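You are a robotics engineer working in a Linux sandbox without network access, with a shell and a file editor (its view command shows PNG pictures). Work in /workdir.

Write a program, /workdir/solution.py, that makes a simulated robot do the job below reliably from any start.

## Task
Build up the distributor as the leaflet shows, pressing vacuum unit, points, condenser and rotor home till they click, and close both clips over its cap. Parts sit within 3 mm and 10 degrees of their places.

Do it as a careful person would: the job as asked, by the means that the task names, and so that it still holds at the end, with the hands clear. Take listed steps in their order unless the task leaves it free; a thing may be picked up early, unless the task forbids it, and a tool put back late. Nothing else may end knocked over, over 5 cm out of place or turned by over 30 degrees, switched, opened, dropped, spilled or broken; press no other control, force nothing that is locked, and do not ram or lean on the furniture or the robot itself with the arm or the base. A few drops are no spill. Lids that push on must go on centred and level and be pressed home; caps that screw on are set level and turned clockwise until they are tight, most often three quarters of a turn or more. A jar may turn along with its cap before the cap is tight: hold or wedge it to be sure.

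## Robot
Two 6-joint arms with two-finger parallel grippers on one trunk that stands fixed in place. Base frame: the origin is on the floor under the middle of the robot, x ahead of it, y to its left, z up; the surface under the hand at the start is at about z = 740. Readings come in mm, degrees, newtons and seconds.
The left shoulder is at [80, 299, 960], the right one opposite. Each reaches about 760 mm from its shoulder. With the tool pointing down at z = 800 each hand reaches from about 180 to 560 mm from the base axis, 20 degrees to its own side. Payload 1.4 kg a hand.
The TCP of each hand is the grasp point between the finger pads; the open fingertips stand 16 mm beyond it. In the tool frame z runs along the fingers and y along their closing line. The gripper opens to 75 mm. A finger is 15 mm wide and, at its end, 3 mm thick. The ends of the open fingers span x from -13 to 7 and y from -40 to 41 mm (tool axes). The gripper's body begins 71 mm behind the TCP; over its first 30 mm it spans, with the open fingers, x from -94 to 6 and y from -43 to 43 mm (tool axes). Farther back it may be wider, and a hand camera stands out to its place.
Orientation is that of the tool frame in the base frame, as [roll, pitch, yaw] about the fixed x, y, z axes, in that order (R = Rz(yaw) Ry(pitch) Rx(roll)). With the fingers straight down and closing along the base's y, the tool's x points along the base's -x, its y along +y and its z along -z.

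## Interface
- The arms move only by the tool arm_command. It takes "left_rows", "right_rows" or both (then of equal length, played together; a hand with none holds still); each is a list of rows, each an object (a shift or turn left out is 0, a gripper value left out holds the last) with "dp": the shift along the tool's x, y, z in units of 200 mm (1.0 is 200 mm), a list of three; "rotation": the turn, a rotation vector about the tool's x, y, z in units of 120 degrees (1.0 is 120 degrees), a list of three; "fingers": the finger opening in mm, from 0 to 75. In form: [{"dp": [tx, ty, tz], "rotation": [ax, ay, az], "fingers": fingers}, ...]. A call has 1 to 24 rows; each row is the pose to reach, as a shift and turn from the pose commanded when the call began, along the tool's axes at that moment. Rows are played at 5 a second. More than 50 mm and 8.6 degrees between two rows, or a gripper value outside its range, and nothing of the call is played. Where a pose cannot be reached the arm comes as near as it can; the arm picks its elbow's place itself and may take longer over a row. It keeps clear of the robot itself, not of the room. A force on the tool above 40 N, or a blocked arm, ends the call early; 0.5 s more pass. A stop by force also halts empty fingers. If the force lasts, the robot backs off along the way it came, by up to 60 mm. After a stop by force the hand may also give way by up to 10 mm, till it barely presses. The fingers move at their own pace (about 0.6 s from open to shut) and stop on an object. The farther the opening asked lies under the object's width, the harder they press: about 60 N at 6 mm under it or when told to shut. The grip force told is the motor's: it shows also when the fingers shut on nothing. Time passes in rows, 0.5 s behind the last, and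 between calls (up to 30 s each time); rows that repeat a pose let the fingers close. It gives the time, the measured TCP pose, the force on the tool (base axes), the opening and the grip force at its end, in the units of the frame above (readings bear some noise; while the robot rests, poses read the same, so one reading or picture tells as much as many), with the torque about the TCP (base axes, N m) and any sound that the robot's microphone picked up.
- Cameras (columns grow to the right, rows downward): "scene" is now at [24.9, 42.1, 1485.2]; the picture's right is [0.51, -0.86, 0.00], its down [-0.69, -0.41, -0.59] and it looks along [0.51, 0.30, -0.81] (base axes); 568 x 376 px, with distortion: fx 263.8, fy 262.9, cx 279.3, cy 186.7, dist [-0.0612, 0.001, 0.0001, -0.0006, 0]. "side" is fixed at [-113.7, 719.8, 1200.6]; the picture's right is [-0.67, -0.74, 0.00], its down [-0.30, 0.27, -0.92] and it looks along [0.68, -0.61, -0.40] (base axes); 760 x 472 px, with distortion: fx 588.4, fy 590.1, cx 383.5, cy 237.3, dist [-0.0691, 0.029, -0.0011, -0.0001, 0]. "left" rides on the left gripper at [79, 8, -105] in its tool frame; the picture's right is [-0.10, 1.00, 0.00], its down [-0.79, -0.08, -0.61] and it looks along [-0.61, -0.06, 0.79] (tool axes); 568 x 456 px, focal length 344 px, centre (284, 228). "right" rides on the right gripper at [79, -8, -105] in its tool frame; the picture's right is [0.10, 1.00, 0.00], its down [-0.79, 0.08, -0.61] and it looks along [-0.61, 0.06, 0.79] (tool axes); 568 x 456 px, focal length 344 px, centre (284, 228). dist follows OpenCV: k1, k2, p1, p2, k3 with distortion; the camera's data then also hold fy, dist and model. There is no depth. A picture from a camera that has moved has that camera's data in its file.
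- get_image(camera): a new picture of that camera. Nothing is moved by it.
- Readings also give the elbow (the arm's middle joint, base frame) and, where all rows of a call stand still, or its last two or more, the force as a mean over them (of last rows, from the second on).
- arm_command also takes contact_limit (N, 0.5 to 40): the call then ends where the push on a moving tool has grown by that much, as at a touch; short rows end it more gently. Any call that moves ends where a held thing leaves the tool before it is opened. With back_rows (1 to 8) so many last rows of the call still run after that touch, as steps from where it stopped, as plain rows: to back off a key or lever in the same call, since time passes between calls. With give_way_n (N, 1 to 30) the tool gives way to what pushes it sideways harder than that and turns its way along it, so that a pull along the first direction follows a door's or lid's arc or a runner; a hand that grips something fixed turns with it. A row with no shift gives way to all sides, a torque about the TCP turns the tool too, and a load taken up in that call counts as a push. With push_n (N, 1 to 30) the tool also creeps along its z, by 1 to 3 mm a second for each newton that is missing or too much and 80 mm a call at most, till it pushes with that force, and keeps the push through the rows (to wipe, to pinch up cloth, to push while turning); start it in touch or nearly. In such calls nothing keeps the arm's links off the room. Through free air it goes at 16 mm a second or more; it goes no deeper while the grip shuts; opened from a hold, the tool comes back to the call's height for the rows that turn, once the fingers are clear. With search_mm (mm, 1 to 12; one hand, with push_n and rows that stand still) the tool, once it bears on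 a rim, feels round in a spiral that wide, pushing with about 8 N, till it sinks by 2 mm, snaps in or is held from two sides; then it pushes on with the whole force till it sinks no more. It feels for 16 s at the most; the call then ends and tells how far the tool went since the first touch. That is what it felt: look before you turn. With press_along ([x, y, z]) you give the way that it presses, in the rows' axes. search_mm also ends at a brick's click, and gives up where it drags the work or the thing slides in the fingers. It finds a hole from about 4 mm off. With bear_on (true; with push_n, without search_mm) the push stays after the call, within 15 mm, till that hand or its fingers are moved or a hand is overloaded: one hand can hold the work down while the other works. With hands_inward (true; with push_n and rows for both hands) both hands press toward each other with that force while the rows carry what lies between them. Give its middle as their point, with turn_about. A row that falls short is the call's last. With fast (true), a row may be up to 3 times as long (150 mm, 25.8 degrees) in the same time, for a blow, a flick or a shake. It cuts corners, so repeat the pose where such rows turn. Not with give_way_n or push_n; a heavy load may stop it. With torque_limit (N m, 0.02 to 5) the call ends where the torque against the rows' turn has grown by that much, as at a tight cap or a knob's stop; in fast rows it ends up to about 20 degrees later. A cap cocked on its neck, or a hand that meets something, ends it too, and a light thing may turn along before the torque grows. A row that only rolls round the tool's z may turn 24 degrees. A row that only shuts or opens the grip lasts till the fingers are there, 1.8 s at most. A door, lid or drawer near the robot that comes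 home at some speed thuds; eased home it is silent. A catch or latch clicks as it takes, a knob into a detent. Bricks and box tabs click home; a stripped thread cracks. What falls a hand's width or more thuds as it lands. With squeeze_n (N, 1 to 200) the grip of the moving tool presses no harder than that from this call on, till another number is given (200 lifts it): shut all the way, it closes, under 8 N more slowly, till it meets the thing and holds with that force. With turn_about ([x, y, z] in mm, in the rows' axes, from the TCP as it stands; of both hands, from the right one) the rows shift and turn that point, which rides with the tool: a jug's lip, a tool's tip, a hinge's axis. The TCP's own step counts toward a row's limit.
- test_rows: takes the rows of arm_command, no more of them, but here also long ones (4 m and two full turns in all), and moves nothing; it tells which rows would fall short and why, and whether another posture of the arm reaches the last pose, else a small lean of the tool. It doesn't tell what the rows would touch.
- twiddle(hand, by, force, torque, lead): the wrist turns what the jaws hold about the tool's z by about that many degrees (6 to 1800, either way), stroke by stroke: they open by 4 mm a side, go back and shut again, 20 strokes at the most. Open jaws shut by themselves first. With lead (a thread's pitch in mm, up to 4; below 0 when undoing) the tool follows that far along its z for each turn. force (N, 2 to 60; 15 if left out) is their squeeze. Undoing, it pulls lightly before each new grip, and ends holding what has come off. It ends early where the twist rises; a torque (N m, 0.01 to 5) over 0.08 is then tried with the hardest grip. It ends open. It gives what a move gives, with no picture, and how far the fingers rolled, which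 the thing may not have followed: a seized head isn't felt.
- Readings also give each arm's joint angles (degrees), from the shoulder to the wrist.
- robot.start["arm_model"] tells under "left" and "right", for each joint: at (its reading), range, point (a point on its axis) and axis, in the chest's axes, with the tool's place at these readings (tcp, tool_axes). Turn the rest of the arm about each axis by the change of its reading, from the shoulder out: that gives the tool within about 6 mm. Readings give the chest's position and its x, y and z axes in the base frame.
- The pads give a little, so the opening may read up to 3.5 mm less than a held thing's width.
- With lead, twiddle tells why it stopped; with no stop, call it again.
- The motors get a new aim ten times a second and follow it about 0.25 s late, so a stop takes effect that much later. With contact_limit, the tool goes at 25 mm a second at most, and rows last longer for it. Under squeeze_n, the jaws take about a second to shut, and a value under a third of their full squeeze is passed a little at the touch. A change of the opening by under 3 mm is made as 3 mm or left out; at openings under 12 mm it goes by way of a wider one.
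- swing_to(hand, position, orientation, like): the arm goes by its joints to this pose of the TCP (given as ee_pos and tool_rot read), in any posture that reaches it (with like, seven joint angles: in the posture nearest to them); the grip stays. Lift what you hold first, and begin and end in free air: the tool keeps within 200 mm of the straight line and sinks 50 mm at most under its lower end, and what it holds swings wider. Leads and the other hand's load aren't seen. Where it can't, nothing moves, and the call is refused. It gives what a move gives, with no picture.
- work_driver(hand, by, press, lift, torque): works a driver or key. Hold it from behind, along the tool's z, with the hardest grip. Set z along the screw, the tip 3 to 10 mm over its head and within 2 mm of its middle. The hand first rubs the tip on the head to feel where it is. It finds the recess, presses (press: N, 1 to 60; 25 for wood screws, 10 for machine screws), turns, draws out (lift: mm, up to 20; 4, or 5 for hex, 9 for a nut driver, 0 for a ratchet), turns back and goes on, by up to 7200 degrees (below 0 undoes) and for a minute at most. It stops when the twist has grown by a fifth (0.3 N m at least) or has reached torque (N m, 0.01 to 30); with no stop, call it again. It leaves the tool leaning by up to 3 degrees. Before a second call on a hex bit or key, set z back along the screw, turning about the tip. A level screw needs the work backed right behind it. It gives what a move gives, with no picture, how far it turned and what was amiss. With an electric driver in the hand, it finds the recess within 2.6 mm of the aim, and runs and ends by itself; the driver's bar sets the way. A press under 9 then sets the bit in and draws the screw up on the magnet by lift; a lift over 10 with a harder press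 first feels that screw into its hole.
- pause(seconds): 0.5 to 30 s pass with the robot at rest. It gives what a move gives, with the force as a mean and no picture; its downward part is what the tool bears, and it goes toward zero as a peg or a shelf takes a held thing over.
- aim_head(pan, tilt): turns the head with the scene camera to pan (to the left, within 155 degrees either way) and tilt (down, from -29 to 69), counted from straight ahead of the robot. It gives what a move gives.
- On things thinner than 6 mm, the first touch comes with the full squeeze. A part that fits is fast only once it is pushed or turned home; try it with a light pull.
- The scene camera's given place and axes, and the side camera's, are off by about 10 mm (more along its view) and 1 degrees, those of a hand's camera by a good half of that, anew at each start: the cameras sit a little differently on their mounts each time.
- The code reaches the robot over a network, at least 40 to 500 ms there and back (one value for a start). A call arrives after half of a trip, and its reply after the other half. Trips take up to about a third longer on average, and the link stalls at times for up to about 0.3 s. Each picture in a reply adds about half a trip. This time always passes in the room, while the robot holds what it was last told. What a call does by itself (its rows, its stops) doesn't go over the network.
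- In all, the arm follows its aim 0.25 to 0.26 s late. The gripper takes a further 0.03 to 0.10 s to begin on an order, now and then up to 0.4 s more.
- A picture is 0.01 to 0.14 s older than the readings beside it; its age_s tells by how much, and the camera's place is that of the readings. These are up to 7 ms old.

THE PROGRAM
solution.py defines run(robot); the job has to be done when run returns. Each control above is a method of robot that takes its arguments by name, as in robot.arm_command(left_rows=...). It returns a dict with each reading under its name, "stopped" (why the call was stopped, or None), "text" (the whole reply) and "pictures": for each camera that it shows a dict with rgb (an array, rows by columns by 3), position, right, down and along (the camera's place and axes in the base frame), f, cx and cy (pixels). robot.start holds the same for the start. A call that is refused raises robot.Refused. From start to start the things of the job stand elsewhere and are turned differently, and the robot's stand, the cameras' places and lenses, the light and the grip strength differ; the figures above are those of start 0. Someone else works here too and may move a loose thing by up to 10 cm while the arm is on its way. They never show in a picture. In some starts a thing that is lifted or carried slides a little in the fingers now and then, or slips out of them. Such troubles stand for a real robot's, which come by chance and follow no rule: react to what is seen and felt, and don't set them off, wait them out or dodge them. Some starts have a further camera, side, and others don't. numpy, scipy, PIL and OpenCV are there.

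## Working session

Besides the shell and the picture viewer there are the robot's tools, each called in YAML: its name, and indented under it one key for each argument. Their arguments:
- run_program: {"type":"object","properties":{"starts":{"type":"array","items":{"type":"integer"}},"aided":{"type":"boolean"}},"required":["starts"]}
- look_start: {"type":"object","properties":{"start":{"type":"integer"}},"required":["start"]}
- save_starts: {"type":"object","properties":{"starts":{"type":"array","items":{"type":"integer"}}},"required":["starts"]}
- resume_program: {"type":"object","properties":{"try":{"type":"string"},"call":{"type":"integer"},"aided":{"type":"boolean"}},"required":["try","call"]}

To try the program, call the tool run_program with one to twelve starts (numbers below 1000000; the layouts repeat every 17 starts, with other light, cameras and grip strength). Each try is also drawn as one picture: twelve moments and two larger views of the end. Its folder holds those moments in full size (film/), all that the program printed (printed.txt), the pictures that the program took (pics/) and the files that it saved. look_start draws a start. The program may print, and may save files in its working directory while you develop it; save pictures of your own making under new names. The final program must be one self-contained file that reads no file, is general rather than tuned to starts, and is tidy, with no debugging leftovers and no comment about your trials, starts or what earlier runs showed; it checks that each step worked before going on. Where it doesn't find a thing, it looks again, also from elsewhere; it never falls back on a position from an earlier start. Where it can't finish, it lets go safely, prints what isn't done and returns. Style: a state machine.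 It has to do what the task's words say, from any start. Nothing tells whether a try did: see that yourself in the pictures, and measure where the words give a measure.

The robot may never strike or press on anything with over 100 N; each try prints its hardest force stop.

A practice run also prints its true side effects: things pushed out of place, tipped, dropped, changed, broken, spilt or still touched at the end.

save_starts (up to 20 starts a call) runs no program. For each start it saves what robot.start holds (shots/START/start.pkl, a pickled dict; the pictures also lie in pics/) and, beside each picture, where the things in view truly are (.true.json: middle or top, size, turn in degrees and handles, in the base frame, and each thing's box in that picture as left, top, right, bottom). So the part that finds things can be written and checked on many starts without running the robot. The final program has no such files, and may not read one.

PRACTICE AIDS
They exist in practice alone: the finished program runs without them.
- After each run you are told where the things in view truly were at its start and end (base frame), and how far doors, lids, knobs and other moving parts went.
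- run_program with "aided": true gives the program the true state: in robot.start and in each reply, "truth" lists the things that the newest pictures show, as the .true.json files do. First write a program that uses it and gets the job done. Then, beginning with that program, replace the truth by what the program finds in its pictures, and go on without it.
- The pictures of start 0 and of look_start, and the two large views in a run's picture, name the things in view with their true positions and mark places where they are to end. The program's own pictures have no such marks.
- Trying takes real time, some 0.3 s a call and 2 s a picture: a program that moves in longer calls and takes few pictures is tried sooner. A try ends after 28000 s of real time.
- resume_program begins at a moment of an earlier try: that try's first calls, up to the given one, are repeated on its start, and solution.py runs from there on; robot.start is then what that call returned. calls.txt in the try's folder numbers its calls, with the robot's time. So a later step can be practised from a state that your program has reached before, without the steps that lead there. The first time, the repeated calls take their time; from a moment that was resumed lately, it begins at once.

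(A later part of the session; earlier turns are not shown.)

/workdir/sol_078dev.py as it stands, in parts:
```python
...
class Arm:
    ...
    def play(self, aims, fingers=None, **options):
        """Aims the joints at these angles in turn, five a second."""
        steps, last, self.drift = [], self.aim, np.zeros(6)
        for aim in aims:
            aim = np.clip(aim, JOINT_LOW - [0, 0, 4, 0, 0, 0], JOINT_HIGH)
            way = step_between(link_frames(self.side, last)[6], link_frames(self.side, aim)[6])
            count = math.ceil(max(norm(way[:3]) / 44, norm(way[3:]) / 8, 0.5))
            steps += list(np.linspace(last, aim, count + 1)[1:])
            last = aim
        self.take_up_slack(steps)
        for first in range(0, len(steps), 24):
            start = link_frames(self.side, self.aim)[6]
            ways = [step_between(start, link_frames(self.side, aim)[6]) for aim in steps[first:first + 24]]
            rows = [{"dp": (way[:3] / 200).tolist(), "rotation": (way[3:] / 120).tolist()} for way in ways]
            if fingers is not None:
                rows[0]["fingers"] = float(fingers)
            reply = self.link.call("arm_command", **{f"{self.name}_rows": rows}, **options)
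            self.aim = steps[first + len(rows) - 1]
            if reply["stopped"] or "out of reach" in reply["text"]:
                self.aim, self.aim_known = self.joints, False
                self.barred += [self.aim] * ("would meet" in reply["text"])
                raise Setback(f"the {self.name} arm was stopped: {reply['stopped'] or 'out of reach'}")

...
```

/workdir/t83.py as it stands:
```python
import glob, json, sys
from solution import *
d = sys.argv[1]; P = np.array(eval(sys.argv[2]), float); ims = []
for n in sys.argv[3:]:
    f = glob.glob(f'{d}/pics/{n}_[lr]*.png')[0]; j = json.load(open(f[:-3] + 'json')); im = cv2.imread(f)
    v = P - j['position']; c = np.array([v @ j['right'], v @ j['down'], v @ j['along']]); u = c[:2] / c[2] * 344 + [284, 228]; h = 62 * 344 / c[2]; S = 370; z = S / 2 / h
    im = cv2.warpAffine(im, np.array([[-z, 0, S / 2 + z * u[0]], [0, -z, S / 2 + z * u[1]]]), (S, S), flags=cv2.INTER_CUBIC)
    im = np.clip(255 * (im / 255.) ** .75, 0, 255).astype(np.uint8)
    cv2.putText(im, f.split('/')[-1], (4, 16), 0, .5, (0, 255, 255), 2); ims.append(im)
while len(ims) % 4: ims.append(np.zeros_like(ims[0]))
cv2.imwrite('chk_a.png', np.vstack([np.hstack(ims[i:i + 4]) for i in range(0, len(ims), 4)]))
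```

run_program:
  starts: [307,308,309,310,311,312,313,314,315,316,317,318]

```text
start 307: the program ran to its end; ended at 1217 s after 512 calls; force stops 0; side effects: none; picture: runs/082_start307/film.png
truly, at the start (base frame, mm): breaker plate middle [619.0, 206.0, 749.0], turned -92.0 degrees; distributor shaft middle [433.0, 30.0, 762.0], turned -88.0 degrees; advance weight middle [599.0, 395.0, 744.0], turned -115.0 degrees; advance weight middle [544.0, 66.0, 744.0], turned 132.0 degrees; distributor cap middle [444.0, -189.0, 790.0], turned -174.0 degrees; vacuum unit middle [321.0, 315.0, 763.0], turned -98.0 degrees; breaker points middle [427.0, 166.0, 747.0], turned -8.0 degrees; condenser middle [464.0, 346.0, 748.0], turned -9.0 degrees; rotor middle [371.0, 137.0, 749.0], turned -162.0 degrees; left spring clip middle [513.0, 257.0, 812.0], turned to 75.0 degrees (shut 0.0, open 75.0); right spring clip middle [513.0, 94.0, 812.0], turned to 75.0 degrees (shut 0.0, open 75.0)
truly, at the end (base frame, mm): breaker plate middle [509.0, 175.0, 823.0], turned -91.0 degrees; distributor shaft middle [513.0, 176.0, 821.0], turned 91.0 degrees; advance weight middle [502.0, 189.0, 851.0], turned 91.0 degrees; advance weight middle [524.0, 162.0, 850.0], turned -91.0 degrees; distributor cap middle [513.0, 176.0, 868.0], turned 90.0 degrees; vacuum unit middle [451.0, 175.0, 794.0], turned -90.0 degrees; breaker points middle [514.0, 201.0, 826.0], turned -92.0 degrees; condenser middle [513.0, 149.0, 826.0], turned 89.0 degrees; rotor middle [513.0, 166.0, 867.0], turned -88.0 degrees; brass thrust washer middle [398.0, -435.0, 744.0], turned -90.0 degrees; zinc anode middle [398.0, -510.0, 747.0], turned -90.0 degrees; left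 spring clip middle [513.0, 232.0, 832.0], turned to -0.0 degrees (shut 0.0, open 75.0); new propeller middle [523.0, -500.0, 757.0], turned -90.0 degrees
truly, parts that move: left spring clip turns from 0 (shut) to 75 (open) degrees: 75 at the start, -0 to 75 on the way, -0 at the end; right spring clip turns from 0 (shut) to 75 (open) degrees: 75 at the start, -0 to 75 on the way, -0 at the end; green gift box inner wall turns from 90 (shut) to 0 (open) degrees: -0 at the start, -0 to -0 on the way, -0 at the end
The distributor is built up and both clips are closed.

start 308: the program ran to its end; ended at 1392 s after 553 calls; force stops 0; side effects: none; picture: runs/082_start308/film.png
truly, at the start (base frame, mm): breaker plate middle [395.0, 172.0, 749.0], turned 64.0 degrees; distributor shaft middle [362.0, -277.0, 762.0], turned -99.0 degrees; advance weight middle [378.0, -79.0, 744.0], turned 79.0 degrees; advance weight middle [478.0, -227.0, 744.0], turned -37.0 degrees; distributor cap middle [402.0, -398.0, 790.0], turned -102.0 degrees; vacuum unit middle [335.0, 39.0, 763.0], turned -110.0 degrees; breaker points middle [565.0, -25.0, 747.0], turned -86.0 degrees; condenser middle [540.0, 64.0, 748.0], turned 83.0 degrees; rotor middle [317.0, -117.0, 749.0], turned -102.0 degrees; right spring clip middle [463.0, -156.0, 812.0], turned to 75.0 degrees (shut 0.0, open 75.0); left spring clip middle [463.0, 6.0, 812.0], turned to 75.0 degrees (shut 0.0, open 75.0)
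truly, at the end (base frame, mm): breaker plate middle [459.0, -75.0, 823.0], turned -90.0 degrees; distributor shaft middle [463.0, -75.0, 821.0], turned -88.0 degrees; advance weight middle [475.0, -89.0, 850.0], turned -93.0 degrees; advance weight middle [451.0, -62.0, 851.0], turned 91.0 degrees; distributor cap middle [463.0, -75.0, 868.0], turned -90.0 degrees; vacuum unit middle [401.0, -75.0, 794.0], turned -90.0 degrees; breaker points middle [463.0, -49.0, 826.0], turned -90.0 degrees; condenser middle [463.0, -101.0, 826.0], turned 90.0 degrees; rotor middle [463.0, -84.0, 867.0], turned -89.0 degrees; jerky middle [358.0, 480.0, 750.0], turned 0.0 degrees; green gift box inner wall middle [423.0, 594.0, 741.0], turned to -0.0 degrees (shut 90.0, open 0.0); brass thrust washer middle [348.0, -685.0, 744.0], turned -90.0 degrees; smoked cheese middle [513.0, 480.0, 751.0], turned 0.0 degrees; right spring clip middle [463.0, -131.0, 832.0], turned to -0.0 degrees (shut 0.0, open 75.0); zinc anode middle [348.0, -760.0, 747.0], turned -90.0 degrees
truly, parts that move: right spring clip turns from 0 (shut) to 75 (open) degrees: 75 at the start, -0 to 75 on the way, -0 at the end; left spring clip turns from 0 (shut) to 75 (open) degrees: 75 at the start, -0 to 75 on the way, -0 at the end; green gift box inner wall turns from 90 (shut) to 0 (open) degrees: -0 at the start, -0 to -0 on the way, -0 at the end; green gift box wall top turns from 90 (shut) to 0 (open) degrees: -0 at the start, -0 to -0 on the way, -0 at the end; green gift box left front ear turns from 90 (shut) to 0 (open) degrees: -0 at the start, -0 to -0 on the way, -0 at the end
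Setback: the condenser does not click
The distributor is built up and both clips are closed.

start 309: the program ran to its end; ended at 1466 s after 529 calls; force stops 0; side effects: none; picture: runs/082_start309/film.png
truly, at the start (base frame, mm): breaker plate middle [328.0, -244.0, 749.0], turned 73.0 degrees; distributor shaft middle [380.0, -463.0, 762.0], turned -88.0 degrees; advance weight middle [552.0, -394.0, 744.0], turned -153.0 degrees; advance weight middle [417.0, -291.0, 744.0], turned 76.0 degrees; distributor cap middle [221.0, -477.0, 790.0], turned -105.0 degrees; vacuum unit middle [496.0, -79.0, 763.0], turned -117.0 degrees; breaker points middle [724.0, -183.0, 747.0], turned -75.0 degrees; condenser middle [694.0, -261.0, 748.0], turned -20.0 degrees; rotor middle [275.0, -608.0, 749.0], turned -27.0 degrees; right spring clip middle [429.0, -367.0, 812.0], turned to 75.0 degrees (shut 0.0, open 75.0); left spring clip middle [544.0, -252.0, 812.0], turned to 75.0 degrees (shut 0.0, open 75.0); distributor leaflet middle [641.0, -518.0, 873.0], turned -135.0 degrees
truly, at the end (base frame, mm): breaker plate middle [484.0, -307.0, 823.0], turned -134.0 degrees; distributor shaft middle [487.0, -310.0, 821.0], turned -134.0 degrees; advance weight middle [488.0, -293.0, 850.0], turned 47.0 degrees; advance weight middle [485.0, -328.0, 850.0], turned -138.0 degrees; distributor cap middle [487.0, -310.0, 868.0], turned -135.0 degrees; vacuum unit middle [443.0, -266.0, 794.0], turned -135.0 degrees; breaker points middle [504.0, -291.0, 826.0], turned -134.0 degrees; condenser middle [468.0, -328.0, 826.0], turned -134.0 degrees; rotor middle [480.0, -316.0, 867.0], turned -135.0 degrees; right spring clip middle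 [447.0, -350.0, 832.0], turned to 0.0 degrees (shut 0.0, open 75.0); left spring clip middle [526.0, -270.0, 832.0], turned to 0.0 degrees (shut 0.0, open 75.0); brass thrust washer middle [-26.0, -660.0, 744.0], turned -135.0 degrees
truly, parts that move: right spring clip turns from 0 (shut) to 75 (open) degrees: 75 at the start, -0 to 75 on the way, 0 at the end; left spring clip turns from 0 (shut) to 75 (open) degrees: 75 at the start, -0 to 75 on the way, 0 at the end; green gift box inner wall turns from 90 (shut) to 0 (open) degrees: -0 at the start, -0 to -0 on the way, -0 at the end
The distributor is built up and both clips are closed.

start 310: the program ran to its end; ended at 1159 s after 400 calls; force stops 0; side effects: none; picture: runs/082_start310/film.png
truly, at the start (base frame, mm): breaker plate middle [256.0, 61.0, 749.0], turned 56.0 degrees; distributor shaft middle [355.0, -79.0, 762.0], turned 32.0 degrees; advance weight middle [384.0, -300.0, 744.0], turned 70.0 degrees; advance weight middle [406.0, -226.0, 744.0], turned -147.0 degrees; distributor cap middle [649.0, -316.0, 790.0], turned 119.0 degrees; vacuum unit middle [395.0, 190.0, 763.0], turned -72.0 degrees; breaker points middle [419.0, 285.0, 747.0], turned 0.0 degrees; condenser middle [521.0, 125.0, 748.0], turned 48.0 degrees; rotor middle [343.0, 54.0, 749.0], turned -88.0 degrees; left spring clip middle [463.0, 107.0, 812.0], turned to 75.0 degrees (shut 0.0, open 75.0); right spring clip middle [463.0, -56.0, 812.0], turned to 75.0 degrees (shut 0.0, open 75.0); distributor leaflet middle [682.0, 48.0, 873.0], turned -85.0 degrees
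truly, at the end (base frame, mm): breaker plate middle [405.0, -134.0, 772.0], turned -58.0 degrees; distributor shaft middle [357.0, -77.0, 762.0], turned 32.0 degrees; advance weight middle [384.0, -300.0, 744.0], turned 70.0 degrees; advance weight middle [406.0, -226.0, 744.0], turned -147.0 degrees; distributor cap middle [649.0, -316.0, 790.0], turned 119.0 degrees; vacuum unit middle [401.0, 25.0, 794.0], turned -90.0 degrees; breaker points middle [398.0, -115.0, 789.0], turned -59.0 degrees; condenser middle [420.0, -151.0, 759.0], turned -59.0 degrees; rotor middle [343.0, 54.0, 749.0], turned -88.0 degrees; jerky middle [358.0, 580.0, 750.0], turned 0.0 degrees; brass thrust washer middle [348.0, -585.0, 744.0], turned -90.0 degrees; zinc anode middle [348.0, -660.0, 747.0], turned -90.0 degrees; smoked cheese middle [513.0, 580.0, 751.0], turned 0.0 degrees; green gift box left front ear middle [310.0, 754.0, 741.0], turned to -0.0 degrees (shut 90.0, open 0.0); green gift box inner wall middle [423.0, 694.0, 741.0], turned to -0.0 degrees (shut 90.0, open 0.0); new propeller middle [473.0, -650.0, 757.0], turned -90.0 degrees
truly, parts that move: left spring clip turns from 0 (shut) to 75 (open) degrees: 75 at the start, 75 to 75 on the way, 75 at the end; right spring clip turns from 0 (shut) to 75 (open) degrees: 75 at the start, 75 to 75 on the way, 75 at the end; green gift box left front ear turns from 90 (shut) to 0 (open) degrees: -0 at the start, -0 to -0 on the way, -0 at the end; green gift box inner wall turns from 90 (shut) to 0 (open) degrees: -0 at the start, -0 to -0 on the way, -0 at the end; green gift box front wall turns from 90 (shut) to 0 (open) degrees: -0 at the start, -0 to -0 on the way, -0 at the end; green gift box wall top turns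 from 90 (shut) to 0 (open) degrees: -0 at the start, -0 to -0 on the way, -0 at the end
Setback: the points is not between the fingers
Setback: the left arm cannot reach a pose
Setback: the condenser does not click
Setback: the condenser is no longer where it was
Setback: the condenser was not found
Setback: the condenser was not found
Setback: the condenser is no longer where it was
Setback: the condenser was not found
Not done: condenser, shaft, weight, weight, rotor, cap, clip, clip

start 311: the program ran to its end; ended at 1581 s after 671 calls; force stops 0; side effects: none; picture: runs/082_start311/film.png
truly, at the start (base frame, mm): breaker plate middle [452.0, 23.0, 749.0], turned 99.0 degrees; distributor shaft middle [502.0, 331.0, 762.0], turned 47.0 degrees; advance weight middle [311.0, 51.0, 744.0], turned -68.0 degrees; advance weight middle [465.0, -100.0, 744.0], turned -167.0 degrees; distributor cap middle [611.0, -119.0, 790.0], turned 76.0 degrees; vacuum unit middle [349.0, 314.0, 763.0], turned -86.0 degrees; breaker points middle [419.0, 244.0, 747.0], turned 126.0 degrees; condenser middle [406.0, 453.0, 748.0], turned 147.0 degrees; rotor middle [619.0, 120.0, 749.0], turned -78.0 degrees; brass thrust washer middle [398.0, -435.0, 744.0], turned -90.0 degrees; left spring clip middle [513.0, 257.0, 812.0], turned to 75.0 degrees (shut 0.0, open 75.0); zinc anode middle [398.0, -510.0, 747.0], turned -90.0 degrees; right spring clip middle [513.0, 94.0, 812.0], turned to 75.0 degrees (shut 0.0, open 75.0); new propeller middle [523.0, -500.0, 757.0], turned -90.0 degrees
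truly, at the end (base frame, mm): breaker plate middle [509.0, 175.0, 823.0], turned -89.0 degrees; distributor shaft middle [513.0, 175.0, 821.0], turned -90.0 degrees; advance weight middle [502.0, 188.0, 851.0], turned 93.0 degrees; advance weight middle [525.0, 160.0, 850.0], turned -92.0 degrees; distributor cap middle [512.0, 175.0, 868.0], turned 90.0 degrees; vacuum unit middle [451.0, 175.0, 794.0], turned -90.0 degrees; breaker points middle [512.0, 201.0, 826.0], turned -89.0 degrees; condenser middle [513.0, 149.0, 826.0], turned -89.0 degrees; rotor middle [513.0, 166.0, 867.0], turned -90.0 degrees; brass thrust washer middle [398.0, -435.0, 744.0], turned -90.0 degrees; zinc anode middle [398.0, -510.0, 747.0], turned -90.0 degrees; new propeller middle [523.0, -500.0, 757.0], turned -90.0 degrees; left spring clip middle [513.0, 232.0, 832.0], turned to -0.0 degrees (shut 0.0, open 75.0)
truly, parts that move: left spring clip turns from 0 (shut) to 75 (open) degrees: 75 at the start, -0 to 75 on the way, -0 at the end; right spring clip turns from 0 (shut) to 75 (open) degrees: 75 at the start, -0 to 75 on the way, -0 at the end
Setback: the points does not click
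The distributor is built up and both clips are closed.

start 312: the program ran to its end; ended at 1372 s after 552 calls; force stops 0; side effects: none; picture: runs/082_start312/film.png
truly, at the start (base frame, mm): breaker plate middle [350.0, 252.0, 749.0], turned 50.0 degrees; distributor shaft middle [393.0, 87.0, 762.0], turned -140.0 degrees; advance weight middle [401.0, -22.0, 744.0], turned 149.0 degrees; advance weight middle [384.0, 57.0, 744.0], turned -107.0 degrees; distributor cap middle [525.0, 42.0, 790.0], turned -122.0 degrees; vacuum unit middle [495.0, 347.0, 763.0], turned -116.0 degrees; breaker points middle [436.0, 281.0, 747.0], turned 13.0 degrees; condenser middle [408.0, 344.0, 748.0], turned -136.0 degrees; rotor middle [597.0, 280.0, 749.0], turned -49.0 degrees; brass thrust washer middle [398.0, -385.0, 744.0], turned -90.0 degrees; zinc anode middle [398.0, -460.0, 747.0], turned -90.0 degrees; left spring clip middle [513.0, 306.0, 812.0], turned to 75.0 degrees (shut 0.0, open 75.0); new propeller middle [523.0, -450.0, 757.0], turned -90.0 degrees; right spring clip middle [513.0, 144.0, 812.0], turned to 75.0 degrees (shut 0.0, open 75.0)
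truly, at the end (base frame, mm): breaker plate middle [509.0, 225.0, 823.0], turned -90.0 degrees; distributor shaft middle [513.0, 225.0, 821.0], turned -87.0 degrees; advance weight middle [525.0, 212.0, 850.0], turned -88.0 degrees; advance weight middle [502.0, 238.0, 850.0], turned 90.0 degrees; distributor cap middle [513.0, 225.0, 868.0], turned -90.0 degrees; vacuum unit middle [451.0, 225.0, 794.0], turned -90.0 degrees; breaker points middle [513.0, 251.0, 826.0], turned -90.0 degrees; condenser middle [513.0, 199.0, 826.0], turned -90.0 degrees; rotor middle [513.0, 216.0, 867.0], turned -90.0 degrees; zinc anode middle [398.0, -460.0, 747.0], turned -90.0 degrees; brass thrust washer middle [398.0, -385.0, 744.0], turned -90.0 degrees; left spring clip middle [513.0, 281.0, 832.0], turned to -0.0 degrees (shut 0.0, open 75.0); new propeller middle [523.0, -450.0, 757.0], turned -90.0 degrees; right spring clip middle [513.0, 169.0, 832.0], turned to -0.0 degrees (shut 0.0, open 75.0)
truly, parts that move: left spring clip turns from 0 (shut) to 75 (open) degrees: 75 at the start, -0 to 75 on the way, -0 at the end; right spring clip turns from 0 (shut) to 75 (open) degrees: 75 at the start, -0 to 75 on the way, -0 at the end; green gift box inner wall turns from 90 (shut) to 0 (open) degrees: -0 at the start, -0 to -0 on the way, -0 at the end
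Setback: the points does not click
The distributor is built up and both clips are closed.

start 313: the program ran to its end; ended at 1329 s after 526 calls; force stops 0; side effects: none; picture: runs/082_start313/film.png
truly, at the start (base frame, mm): breaker plate middle [379.0, 177.0, 749.0], turned 141.0 degrees; distributor shaft middle [494.0, 19.0, 762.0], turned -162.0 degrees; advance weight middle [317.0, 79.0, 744.0], turned -57.0 degrees; advance weight middle [411.0, -110.0, 744.0], turned 47.0 degrees; distributor cap middle [662.0, -164.0, 790.0], turned -38.0 degrees; vacuum unit middle [399.0, 305.0, 763.0], turned -65.0 degrees; breaker points middle [509.0, 493.0, 747.0], turned -167.0 degrees; condenser middle [595.0, 304.0, 748.0], turned -122.0 degrees; rotor middle [610.0, 96.0, 749.0], turned 40.0 degrees; brass thrust washer middle [398.0, -435.0, 744.0], turned -90.0 degrees; left spring clip middle [513.0, 257.0, 812.0], turned to 75.0 degrees (shut 0.0, open 75.0); zinc anode middle [398.0, -510.0, 747.0], turned -90.0 degrees; right spring clip middle [513.0, 94.0, 812.0], turned to 75.0 degrees (shut 0.0, open 75.0); new propeller middle [523.0, -500.0, 757.0], turned -90.0 degrees
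truly, at the end (base frame, mm): breaker plate middle [509.0, 175.0, 823.0], turned -89.0 degrees; distributor shaft middle [513.0, 175.0, 821.0], turned 94.0 degrees; advance weight middle [501.0, 188.0, 851.0], turned 91.0 degrees; advance weight middle [525.0, 162.0, 850.0], turned -86.0 degrees; distributor cap middle [513.0, 176.0, 868.0], turned -90.0 degrees; vacuum unit middle [451.0, 175.0, 794.0], turned -90.0 degrees; breaker points middle [513.0, 201.0, 826.0], turned -90.0 degrees; condenser middle [513.0, 149.0, 826.0], turned 90.0 degrees; brass thrust washer middle [398.0, -435.0, 744.0], turned -90.0 degrees; zinc anode middle [398.0, -510.0, 747.0], turned -90.0 degrees; left spring clip middle [513.0, 232.0, 832.0], turned to 0.0 degrees (shut 0.0, open 75.0); new propeller middle [523.0, -500.0, 757.0], turned -90.0 degrees; jerky middle [408.0, 730.0, 750.0], turned 0.0 degrees
truly, parts that move: left spring clip turns from 0 (shut) to 75 (open) degrees: 75 at the start, -0 to 75 on the way, 0 at the end; right spring clip turns from 0 (shut) to 75 (open) degrees: 75 at the start, 0 to 75 on the way, 0 at the end; green gift box inner wall turns from 90 (shut) to 0 (open) degrees: -0 at the start, -0 to -0 on the way, -0 at the end
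Setback: the right arm was stopped: stopped in row 4 (right hand): the held thing left the tool; the commanded pose is now the measured one
The distributor is built up and both clips are closed.

start 314: the program ran to its end; ended at 1151 s after 517 calls; force stops 0; side effects: none; picture: runs/082_start314/film.png
truly, at the start (base frame, mm): breaker plate middle [483.0, 243.0, 749.0], turned -45.0 degrees; distributor shaft middle [368.0, -78.0, 763.0], turned -125.0 degrees; advance weight middle [525.0, 7.0, 744.0], turned 177.0 degrees; advance weight middle [238.0, -88.0, 744.0], turned -144.0 degrees; distributor cap middle [337.0, -260.0, 790.0], turned -148.0 degrees; vacuum unit middle [283.0, 139.0, 763.0], turned -67.0 degrees; breaker points middle [327.0, 246.0, 747.0], turned -44.0 degrees; condenser middle [426.0, 469.0, 748.0], turned -103.0 degrees; rotor middle [526.0, -152.0, 749.0], turned 150.0 degrees; left spring clip middle [413.0, 157.0, 812.0], turned to 75.0 degrees (shut 0.0, open 75.0); right spring clip middle [413.0, -6.0, 812.0], turned to 75.0 degrees (shut 0.0, open 75.0); distributor leaflet middle [677.0, 75.0, 873.0], turned -90.0 degrees
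truly, at the end (base frame, mm): breaker plate middle [409.0, 75.0, 823.0], turned -89.0 degrees; distributor shaft middle [413.0, 75.0, 821.0], turned 90.0 degrees; advance weight middle [424.0, 61.0, 850.0], turned -91.0 degrees; advance weight middle [402.0, 89.0, 851.0], turned 89.0 degrees; distributor cap middle [413.0, 76.0, 868.0], turned -90.0 degrees; vacuum unit middle [351.0, 75.0, 794.0], turned -90.0 degrees; breaker points middle [413.0, 101.0, 826.0], turned -90.0 degrees; condenser middle [413.0, 49.0, 826.0], turned 91.0 degrees; rotor middle [413.0, 66.0, 867.0], turned -90.0 degrees; brass thrust washer middle [298.0, -535.0, 744.0], turned -90.0 degrees; zinc anode middle [298.0, -610.0, 747.0], turned -90.0 degrees; jerky middle [308.0, 630.0, 750.0], turned 0.0 degrees; new propeller middle [423.0, -600.0, 757.0], turned -90.0 degrees; left spring clip middle [413.0, 132.0, 832.0], turned to 0.0 degrees (shut 0.0, open 75.0); smoked cheese middle [463.0, 630.0, 751.0], turned 0.0 degrees; green gift box inner wall middle [373.0, 744.0, 741.0], turned to -0.0 degrees (shut 90.0, open 0.0)
truly, parts that move: left spring clip turns from 0 (shut) to 75 (open) degrees: 75 at the start, -0 to 75 on the way, 0 at the end; right spring clip turns from 0 (shut) to 75 (open) degrees: 75 at the start, -0 to 75 on the way, 0 at the end; green gift box inner wall turns from 90 (shut) to 0 (open) degrees: -0 at the start, -0 to -0 on the way, -0 at the end; green gift box left front ear turns from 90 (shut) to 0 (open) degrees: -0 at the start, -0 to -0 on the way, -0 at the end; green gift box wall top turns from 90 (shut) to 0 (open) degrees: -0 at the start, -0 to -0 on the way, -0 at the end
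Setback: the left arm was stopped: stopped in row 24 (left hand): the held thing left the tool; the commanded pose is now the measured one
The distributor is built up and both clips are closed.

start 315: the program ran to its end; ended at 1333 s after 592 calls; force stops 0; side effects: none; picture: runs/082_start315/film.png
truly, at the start (base frame, mm): breaker plate middle [618.0, 75.0, 749.0], turned -171.0 degrees; distributor shaft middle [496.0, 262.0, 787.0], turned 164.0 degrees; advance weight middle [290.0, 121.0, 744.0], turned -88.0 degrees; advance weight middle [338.0, -113.0, 744.0], turned -5.0 degrees; distributor cap middle [377.0, 27.0, 790.0], turned -80.0 degrees; vacuum unit middle [326.0, 190.0, 763.0], turned -101.0 degrees; breaker points middle [644.0, 190.0, 747.0], turned 119.0 degrees; condenser middle [412.0, 210.0, 748.0], turned 140.0 degrees; rotor middle [511.0, -217.0, 749.0], turned -53.0 degrees; left spring clip middle [513.0, 206.0, 812.0], turned to 75.0 degrees (shut 0.0, open 75.0); right spring clip middle [513.0, 44.0, 812.0], turned to 75.0 degrees (shut 0.0, open 75.0)
truly, at the end (base frame, mm): breaker plate middle [509.0, 125.0, 823.0], turned -90.0 degrees; distributor shaft middle [513.0, 125.0, 821.0], turned 88.0 degrees; advance weight middle [502.0, 139.0, 850.0], turned 89.0 degrees; advance weight middle [523.0, 112.0, 850.0], turned -91.0 degrees; distributor cap middle [513.0, 125.0, 868.0], turned -90.0 degrees; vacuum unit middle [451.0, 125.0, 794.0], turned -90.0 degrees; breaker points middle [513.0, 151.0, 826.0], turned -90.0 degrees; condenser middle [513.0, 99.0, 826.0], turned 90.0 degrees; rotor middle [513.0, 116.0, 867.0], turned -90.0 degrees; brass thrust washer middle [398.0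, -485.0, 744.0], turned -90.0 degrees; zinc anode middle [398.0, -560.0, 747.0], turned -90.0 degrees; jerky middle [408.0, 680.0, 750.0], turned 0.0 degrees; new propeller middle [523.0, -550.0, 757.0], turned -90.0 degrees; left spring clip middle [513.0, 181.0, 832.0], turned to -0.0 degrees (shut 0.0, open 75.0)
truly, parts that move: left spring clip turns from 0 (shut) to 75 (open) degrees: 75 at the start, -0 to 75 on the way, -0 at the end; right spring clip turns from 0 (shut) to 75 (open) degrees: 75 at the start, -0 to 75 on the way, 0 at the end; green gift box inner wall turns from 90 (shut) to 0 (open) degrees: -0 at the start, -0 to -0 on the way, -0 at the end; green gift box wall top turns from 90 (shut) to 0 (open) degrees: -0 at the start, -0 to -0 on the way, -0 at the end
Setback: the fingers did not close on the shaft as they should
The distributor is built up and both clips are closed.

start 316: the program ran to its end; ended at 1888 s after 784 calls; force stops 0; side effects: none; picture: runs/082_start316/film.png
truly, at the start (base frame, mm): breaker plate middle [559.0, 441.0, 749.0], turned 165.0 degrees; distributor shaft middle [457.0, -134.0, 762.0], turned 163.0 degrees; advance weight middle [518.0, 189.0, 744.0], turned 113.0 degrees; advance weight middle [414.0, 84.0, 744.0], turned 101.0 degrees; distributor cap middle [602.0, -258.0, 790.0], turned 15.0 degrees; vacuum unit middle [341.0, 195.0, 763.0], turned -92.0 degrees; breaker points middle [574.0, 324.0, 747.0], turned -82.0 degrees; condenser middle [526.0, 255.0, 748.0], turned 32.0 degrees; rotor middle [341.0, 129.0, 749.0], turned 150.0 degrees; right spring clip middle [513.0, -6.0, 812.0], turned to 75.0 degrees (shut 0.0, open 75.0); left spring clip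 middle [513.0, 156.0, 812.0], turned to 75.0 degrees (shut 0.0, open 75.0)
truly, at the end (base frame, mm): breaker plate middle [509.0, 75.0, 823.0], turned -89.0 degrees; distributor shaft middle [513.0, 75.0, 821.0], turned 93.0 degrees; advance weight middle [500.0, 88.0, 851.0], turned 89.0 degrees; advance weight middle [525.0, 62.0, 850.0], turned -89.0 degrees; distributor cap middle [513.0, 75.0, 868.0], turned 90.0 degrees; vacuum unit middle [451.0, 75.0, 794.0], turned -90.0 degrees; breaker points middle [513.0, 101.0, 826.0], turned -89.0 degrees; condenser middle [514.0, 49.0, 826.0], turned -89.0 degrees; rotor middle [513.0, 66.0, 867.0], turned -89.0 degrees; brass thrust washer middle [398.0, -535.0, 744.0], turned -90.0 degrees; zinc anode middle [398.0, -610.0, 747.0], turned -90.0 degrees; jerky middle [408.0, 630.0, 750.0], turned 0.0 degrees; new propeller middle [523.0, -600.0, 757.0], turned -90.0 degrees; left spring clip middle [513.0, 131.0, 832.0], turned to -0.0 degrees (shut 0.0, open 75.0)
truly, parts that move: right spring clip turns from 0 (shut) to 75 (open) degrees: 75 at the start, 0 to 75 on the way, 0 at the end; left spring clip turns from 0 (shut) to 75 (open) degrees: 75 at the start, -0 to 75 on the way, -0 at the end; green gift box inner wall turns from 90 (shut) to 0 (open) degrees: -0 at the start, -0 to -0 on the way, -0 at the end; green gift box left front ear turns from 90 (shut) to 0 (open) degrees: -0 at the start, -0 to -0 on the way, -0 at the end; green gift box wall top turns from 90 (shut) to 0 (open) degrees: -0 at the start, -0 to -0 on the way, -0 at the end; green gift box front wall turns from 90 (shut) to 0 (open) degrees: -0 at the start, -0 to -0 on the way, -0 at the end; green gift box right front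 ear turns from 90 (shut) to 0 (open) degrees: -0 at the start, -0 to -0 on the way, -0 at the end
Setback: the housing was not found
Setback: the plate is no longer where it was
Setback: the plate is no longer where it was
Setback: the fingers do not get round the weight
Setback: the fingers do not get round the weight
Setback: the weight is no longer where it was
Setback: the weight is no longer where it was
Setback: the cap is no longer where it was
The distributor is built up and both clips are closed.

start 317: the program ran to its end; ended at 1139 s after 487 calls; force stops 0; side effects: none; picture: runs/082_start317/film.png
truly, at the start (base frame, mm): breaker plate middle [397.0, 152.0, 749.0], turned 83.0 degrees; distributor shaft middle [570.0, 137.0, 780.0], turned -180.0 degrees; advance weight middle [484.0, 26.0, 744.0], turned -133.0 degrees; advance weight middle [341.0, -31.0, 744.0], turned -91.0 degrees; distributor cap middle [538.0, -102.0, 790.0], turned -77.0 degrees; vacuum unit middle [401.0, 251.0, 763.0], turned -114.0 degrees; breaker points middle [515.0, 494.0, 747.0], turned -66.0 degrees; condenser middle [440.0, 357.0, 748.0], turned -89.0 degrees; rotor middle [363.0, 52.0, 749.0], turned -9.0 degrees; brass thrust washer middle [398.0, -385.0, 744.0], turned -90.0 degrees; zinc anode middle [398.0, -460.0, 747.0], turned -90.0 degrees; left spring clip middle [513.0, 306.0, 812.0], turned to 75.0 degrees (shut 0.0, open 75.0); right spring clip middle [513.0, 144.0, 812.0], turned to 75.0 degrees (shut 0.0, open 75.0); new propeller middle [523.0, -450.0, 757.0], turned -90.0 degrees
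truly, at the end (base frame, mm): breaker plate middle [509.0, 225.0, 823.0], turned -90.0 degrees; distributor shaft middle [513.0, 225.0, 821.0], turned -88.0 degrees; advance weight middle [525.0, 211.0, 850.0], turned -92.0 degrees; advance weight middle [502.0, 237.0, 851.0], turned 93.0 degrees; distributor cap middle [513.0, 225.0, 868.0], turned 90.0 degrees; vacuum unit middle [451.0, 225.0, 794.0], turned -90.0 degrees; breaker points middle [513.0, 251.0, 826.0], turned -91.0 degrees; condenser middle [512.0, 199.0, 826.0], turned -90.0 degrees; rotor middle [513.0, 216.0, 867.0], turned -89.0 degrees; zinc anode middle [398.0, -460.0, 747.0], turned -90.0 degrees; brass thrust washer middle [398.0, -385.0, 744.0], turned -90.0 degrees; left spring clip middle [513.0, 281.0, 832.0], turned to -0.0 degrees (shut 0.0, open 75.0); new propeller middle [523.0, -450.0, 757.0], turned -90.0 degrees; right spring clip middle [513.0, 169.0, 832.0], turned to 0.0 degrees (shut 0.0, open 75.0)
truly, parts that move: left spring clip turns from 0 (shut) to 75 (open) degrees: 75 at the start, -0 to 75 on the way, -0 at the end; right spring clip turns from 0 (shut) to 75 (open) degrees: 75 at the start, -0 to 75 on the way, 0 at the end; green gift box inner wall turns from 90 (shut) to 0 (open) degrees: -0 at the start, -0 to -0 on the way, -0 at the end
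The distributor is built up and both clips are closed.

start 318: the program ran to its end; ended at 1210 s after 546 calls; force stops 0; side effects: none; picture: runs/082_start318/film.png
truly, at the start (base frame, mm): breaker plate middle [269.0, 271.0, 749.0], turned -72.0 degrees; distributor shaft middle [279.0, 2.0, 762.0], turned 102.0 degrees; advance weight middle [287.0, -241.0, 744.0], turned 92.0 degrees; advance weight middle [305.0, -155.0, 744.0], turned 91.0 degrees; distributor cap middle [474.0, -291.0, 790.0], turned 168.0 degrees; vacuum unit middle [304.0, 149.0, 763.0], turned -118.0 degrees; breaker points middle [545.0, -34.0, 747.0], turned -167.0 degrees; condenser middle [553.0, 244.0, 748.0], turned 167.0 degrees; rotor middle [499.0, -49.0, 749.0], turned 125.0 degrees; left spring clip middle [413.0, 57.0, 812.0], turned to 75.0 degrees (shut 0.0, open 75.0); right spring clip middle [413.0, -106.0, 812.0], turned to 75.0 degrees (shut 0.0, open 75.0)
truly, at the end (base frame, mm): breaker plate middle [409.0, -25.0, 823.0], turned -88.0 degrees; distributor shaft middle [413.0, -25.0, 821.0], turned -89.0 degrees; advance weight middle [424.0, -38.0, 850.0], turned -89.0 degrees; advance weight middle [402.0, -11.0, 851.0], turned 90.0 degrees; distributor cap middle [413.0, -24.0, 868.0], turned -90.0 degrees; vacuum unit middle [352.0, -25.0, 794.0], turned -90.0 degrees; breaker points middle [412.0, 1.0, 826.0], turned -89.0 degrees; condenser middle [414.0, -51.0, 826.0], turned 91.0 degrees; rotor middle [413.0, -34.0, 867.0], turned -89.0 degrees; jerky middle [308.0, 530.0, 750.0], turned 0.0 degrees; brass thrust washer middle [298.0, -635.0, 744.0], turned -90.0 degrees; smoked cheese middle [463.0, 530.0, 751.0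], turned 0.0 degrees; green gift box inner wall middle [373.0, 644.0, 741.0], turned to -0.0 degrees (shut 90.0, open 0.0); green gift box left front ear middle [260.0, 704.0, 741.0], turned to -0.0 degrees (shut 90.0, open 0.0); green gift box wall top middle [373.0, 673.0, 741.0], turned to -0.0 degrees (shut 90.0, open 0.0); zinc anode middle [298.0, -710.0, 747.0], turned -90.0 degrees
truly, parts that move: left spring clip turns from 0 (shut) to 75 (open) degrees: 75 at the start, 0 to 75 on the way, 0 at the end; right spring clip turns from 0 (shut) to 75 (open) degrees: 75 at the start, -0 to 75 on the way, 0 at the end; green gift box inner wall turns from 90 (shut) to 0 (open) degrees: -0 at the start, -0 to -0 on the way, -0 at the end; green gift box wall top turns from 90 (shut) to 0 (open) degrees: -0 at the start, -0 to -0 on the way, -0 at the end; green gift box left front ear turns from 90 (shut) to 0 (open) degrees: -0 at the start, -0 to -0 on the way, -0 at the end
Setback: the left arm cannot reach a pose
Setback: the cap is not between the fingers
Setback: the cap is no longer where it was
The distributor is built up and both clips are closed.
```

```bash
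cd /workdir; cat > t88.py <<'P'
import glob, sys
d = sys.argv[1]
c=[l.split() for l in open(d+'/calls.txt') if 'get_image' in l]
p=[n.split('/')[-1][:-4] for n in sorted(glob.glob(d+'/pics/*_left.png')+glob.glob(d+'/pics/*_right.png'))][2:]
print(' '.join(f'{a[0]}:{b[:5]}' for a,b in zip(c,p) if int(sys.argv[2])<=int(a[0])<=int(sys.argv[3])))
P
python3 t88.py runs/082_start310 120 300; python3 t88.py runs/082_start313 400 520
```

```text
127:157_l 129:159_l 135:166_l 137:168_l 144:176_l 146:178_l 148:180_l 156:189_l 169:204_l 171:206_l 179:214_l 182:218_l 184:220_l 190:226_l 201:238_r 203:240_r 210:248_r 212:250_r 220:259_r 239:280_r 246:287_r 249:290_r 251:293_r 253:295_r 255:297_r 257:299_r 259:301_r 261:303_r 263:306_r 265:308_r 267:310_r 269:312_r 273:316_l 277:321_r 279:323_r 281:325_r 283:327_r 285:330_r 287:332_r 289:334_r 291:336_r 294:340_r 296:342_r 298:344_r 300:346_r
406:458_l 408:460_l 410:462_l 418:471_l 433:487_r 436:490_r 438:492_r 447:501_r 449:503_r 455:509_r 461:516_l 463:518_l 471:526_l 474:529_l 476:531_l 480:535_l 483:539_l 488:544_l 491:547_l 509:566_r
```

View /workdir/runs/082_start310/film.png

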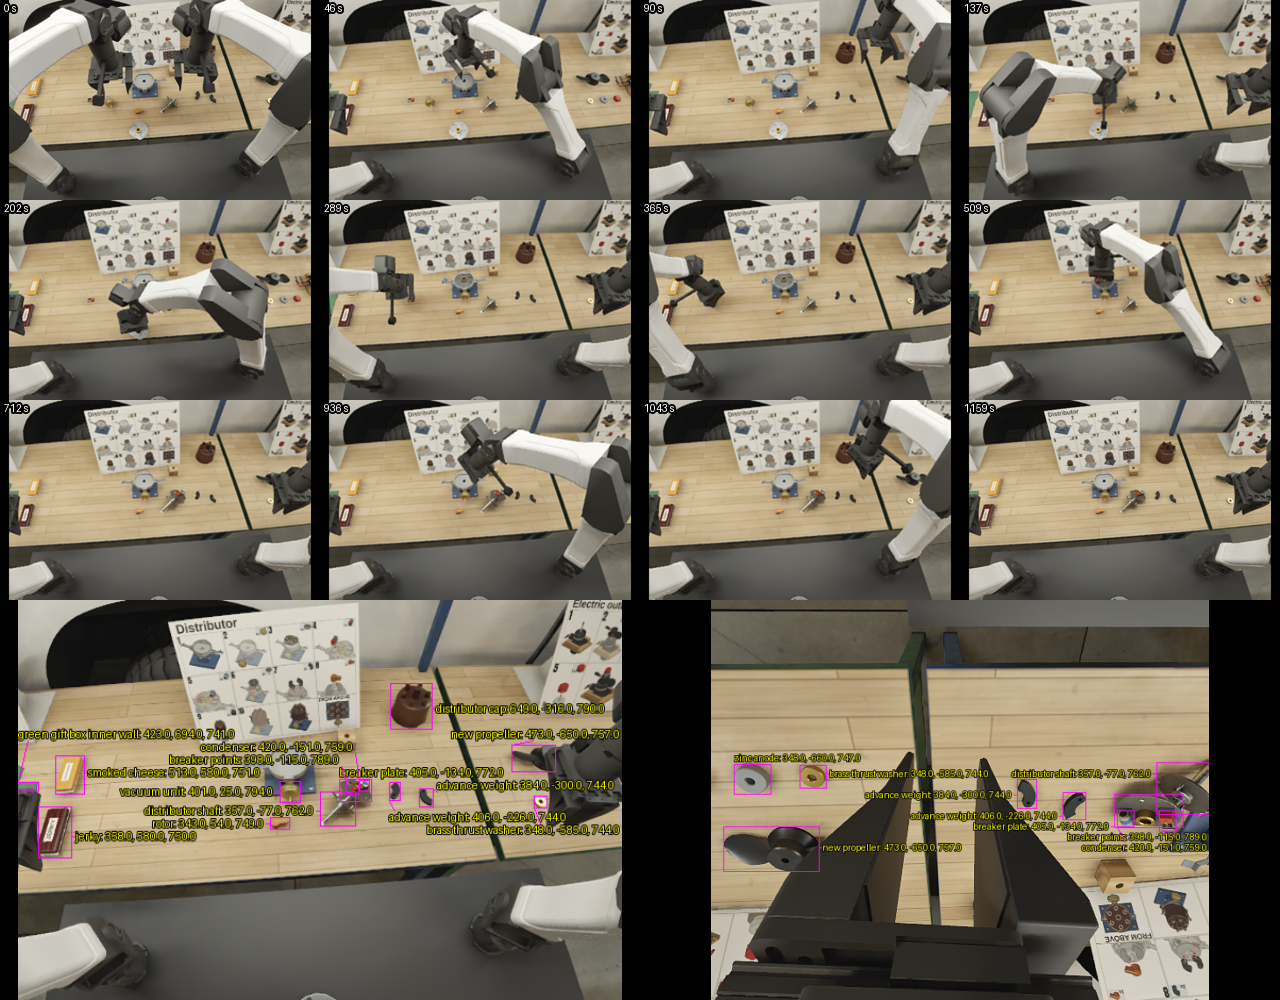

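```bash
cd /workdir; python3 t83.py runs/082_start313 "(513,175,860)" 471 487 501 503 >/dev/null; python3 t88.py runs/082_start313 370 420; python3 t83.py runs/082_start313 "(513,175,865)" 460 462 471 516; cp chk_a.png chk_b.png; python3 t83.py runs/082_start310 "(463,10,826)" 248 250 259 280; python3 - <<'P'
import cv2, numpy as np
a=cv2.imread('chk_a.png'); b=cv2.imread('chk_b.png')
c=np.hstack([cv2.resize(cv2.imread(f'runs/082_start310/pics/{n}_right.png')[::-1,::-1],(370,297)) for n in (259,280,287,290)])
cv2.imwrite('chk_a.png',np.vstack([b,a,c]))
P
sed -n 218,248p runs/082_start310/calls.txt | tr '\n' ';' | sed 's/arm_command//g'
```

```text
374:425_l 377:428_l 379:430_l 385:436_l 388:439_l 395:447_l 397:449_l 406:458_l 408:460_l 410:462_l 418:471_l
218 535.3 s ;219 540.1 s ;220 540.5 s get_image;221 543.4 s ;222 548.7 s ;223 551.1 s ;224 554.6 s ;225 558.4 s ;226 562.3 s ;227 567.5 s ;228 572.5 s ;229 576.4 s ;230 581.4 s ;231 586.5 s ;232 589.2 s ;233 591.7 s ;234 594.2 s ;235 595.9 s ;236 598.5 s ;237 599.5 s swing_to;238 605.4 s ;239 605.7 s get_image;240 610.8 s ;241 613.6 s ;242 615.4 s ;243 618.8 s ;244 624.8 s ;245 628.0 s ;246 628.3 s get_image;247 631.9 s ;248 636.2 s ;
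```

View /workdir/chk_a.png

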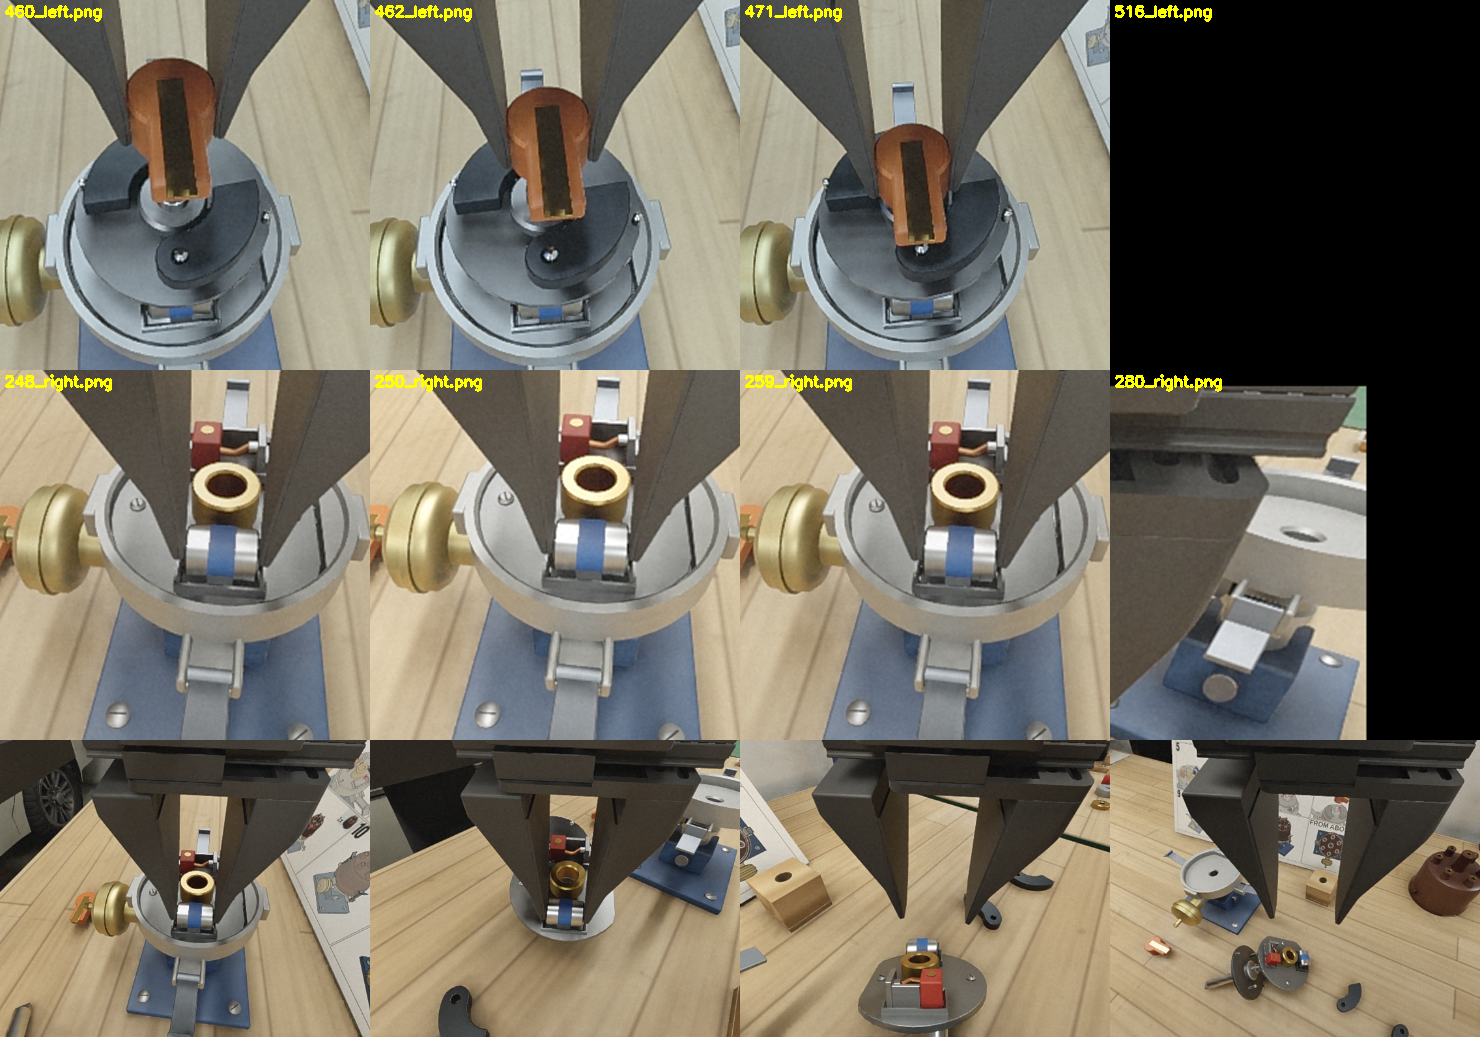

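```bash
cd /workdir; python3 t83.py runs/082_start310 "(463,10,826)" 204 206 214 218 220 226 238 240; sed -n 160,210p runs/082_start310/calls.txt | tr '\n' ';' | sed 's/arm_command//g'; grep -n "def is_\|heard" src/d_arm.py; grep -B14 -A3 "SETBACK press" runs/078_start303/log.txt | cut -c1-170; grep -A45 "SETBACK press" runs/078_start303/log.txt | grep -E "STATE|TEXT|push|SIGHT|wiggle" | cut -c1-170
```

```text
160 407.2 s ;161 411.0 s ;162 412.7 s ;163 414.5 s ;164 417.4 s ;165 419.6 s ;166 426.1 s ;167 428.1 s ;168 429.7 s ;169 430.1 s get_image;170 434.5 s ;171 434.8 s get_image;172 437.2 s ;173 439.1 s ;174 440.7 s ;175 442.2 s ;176 444.1 s ;177 446.7 s ;178 448.8 s ;179 449.1 s get_image;180 455.1 s ;181 457.7 s ;182 458.0 s get_image;183 460.0 s ;184 460.3 s get_image;185 462.5 s ;186 464.6 s ;187 466.9 s ;188 469.2 s ;189 474.0 s ;190 474.4 s get_image;191 476.5 s ;192 481.7 s ;193 483.2 s ;194 485.1 s ;195 486.7 s ;196 492.8 s ;197 493.8 s ;198 494.9 s swing_to;199 500.3 s ;200 502.1 s ;201 502.5 s get_image;202 505.6 s ;203 506.0 s get_image;204 509.1 s ;205 510.9 s ;206 512.6 s ;207 513.9 s ;208 515.4 s ;209 517.3 s ;210 517.6 s get_image;78:    """The line to the robot: keeps the newest readings and counts the clicks heard, less the pops."""
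91:        heard = str(reply.get("heard"))
92:        self.clicks += heard.count("snap") + heard.count("click") - heard.count("pop")
[202 t454 p46] STATE press 
[203 t459 p46]   wiggle [ 1.  -0.5  1.9] -> [ 0.1 -0.7  0.4] F [-2.7 -0.2  5.5]
[204 t461 p46]   push 8 miss [-0.5  0.6  0.7] F [-1.5 -0.1  4.1] clicks 2
[205 t464 p46]   push 14 miss [-0.2 -0.3  0.8] F [ 2.4 -0.7  4.2] clicks 2
[206 t468 p46]   push 19 miss [-0.1  0.7  0.5] F [0.5 0.3 3.1] clicks 2
[207 t471 p46]   push 24 miss [-0.1  0.2  0.5] F [-0.6 -0.5  4.8] clicks 2
[208 t476 p46]   push 24 miss [ 0.2 -0.2  0.7] F [2.6 0.7 5.7] clicks 2
[209 t481 p46]   push 24 miss [-0.4 -1.1  0.7] F [-0.7  0.9  3.5] clicks 2
[210 t484 p46]   push 29 miss [-0.5 -0.7  0.7] F [-0.5  0.1  3.9] clicks 2
[211 t489 p46]   push 29 miss [-0.3 -1.   0.7] F [-0.1  0.9  3.3] clicks 2
[212 t493 p46]   push 29 miss [ 0.  -0.9  0.7] F [2.  0.3 6.8] clicks 2
[213 t497 p46]   push 34 miss [-0.3 -1.3  0.4] F [-2.4  0.7  5. ] clicks 2
[214 t502 p46]   push 34 miss [ 0.2 -0.2  0.7] F [ 2.1 -0.1  6.6] clicks 2
[215 t506 p46]   push 34 miss [-0.2 -0.6  0.8] F [-3.1 -0.2  5.2] clicks 2
[215 t506 p46] SETBACK press the condenser does not click
[215 t506 p46] STATE recover 
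[217 t511 p46]     glide [-0.9 -1.3 -2.8] lag [ 0.4 -0.8 -0.4  0.2  0.3  0.5]
[217 t511 p46] STATE convey 
[215 t506 p46] STATE recover 
[217 t511 p46] STATE convey 
[217 t511 p46] STATE set_down condenser right tilt 0/0 w24 cost 0.3 final False firm True shoved False from [ 542.6  -178.88  748.5 ] to [ 326.44 -232.44  740.13]
[223 t525 p47] STATE choose 
[223 t525 p47] STATE approach condenser right tilt 0/0 w24 cost 0.2 final True firm True shoved False from [ 326.44 -232.44  748.45] to [ 466.26 -334.32  817.99]
[226 t533 p48] STATE grip 
[236 t549 p50] STATE convey 
[236 t549 p50] STATE line_up condenser right tilt 0/-1 w24 cost 0.2 final True firm True shoved False from [ 327.24 -233.37  748.49] to [ 466.26 -334.33  817.99]
[239 t557 p51]   SIGHT miss [ 1.14 -0.06 30.79] rot [-0.   0.3 -0. ] F [1.1 0.6 0.4] truth []
[241 t559 p52]   SIGHT miss [ 0.91  0.77 13.6 ] rot [-0.1  0.2  0.3] F [ 0.3 -0.5  0. ] truth []
[241 t559 p52] STATE insert 
[248 t574 p52]   wiggle [-0.3  0.1  1.5] -> [ 0.  -1.2  1.1] F [-2.4  0.3  1.1]
[249 t574 p53]   SIGHT miss [ 0.04 -0.82  1.3 ] rot [ 0.   0.1 -0.1] F [-2.4  0.3  1.1] truth []
[250 t575 p53] STATE press 
```

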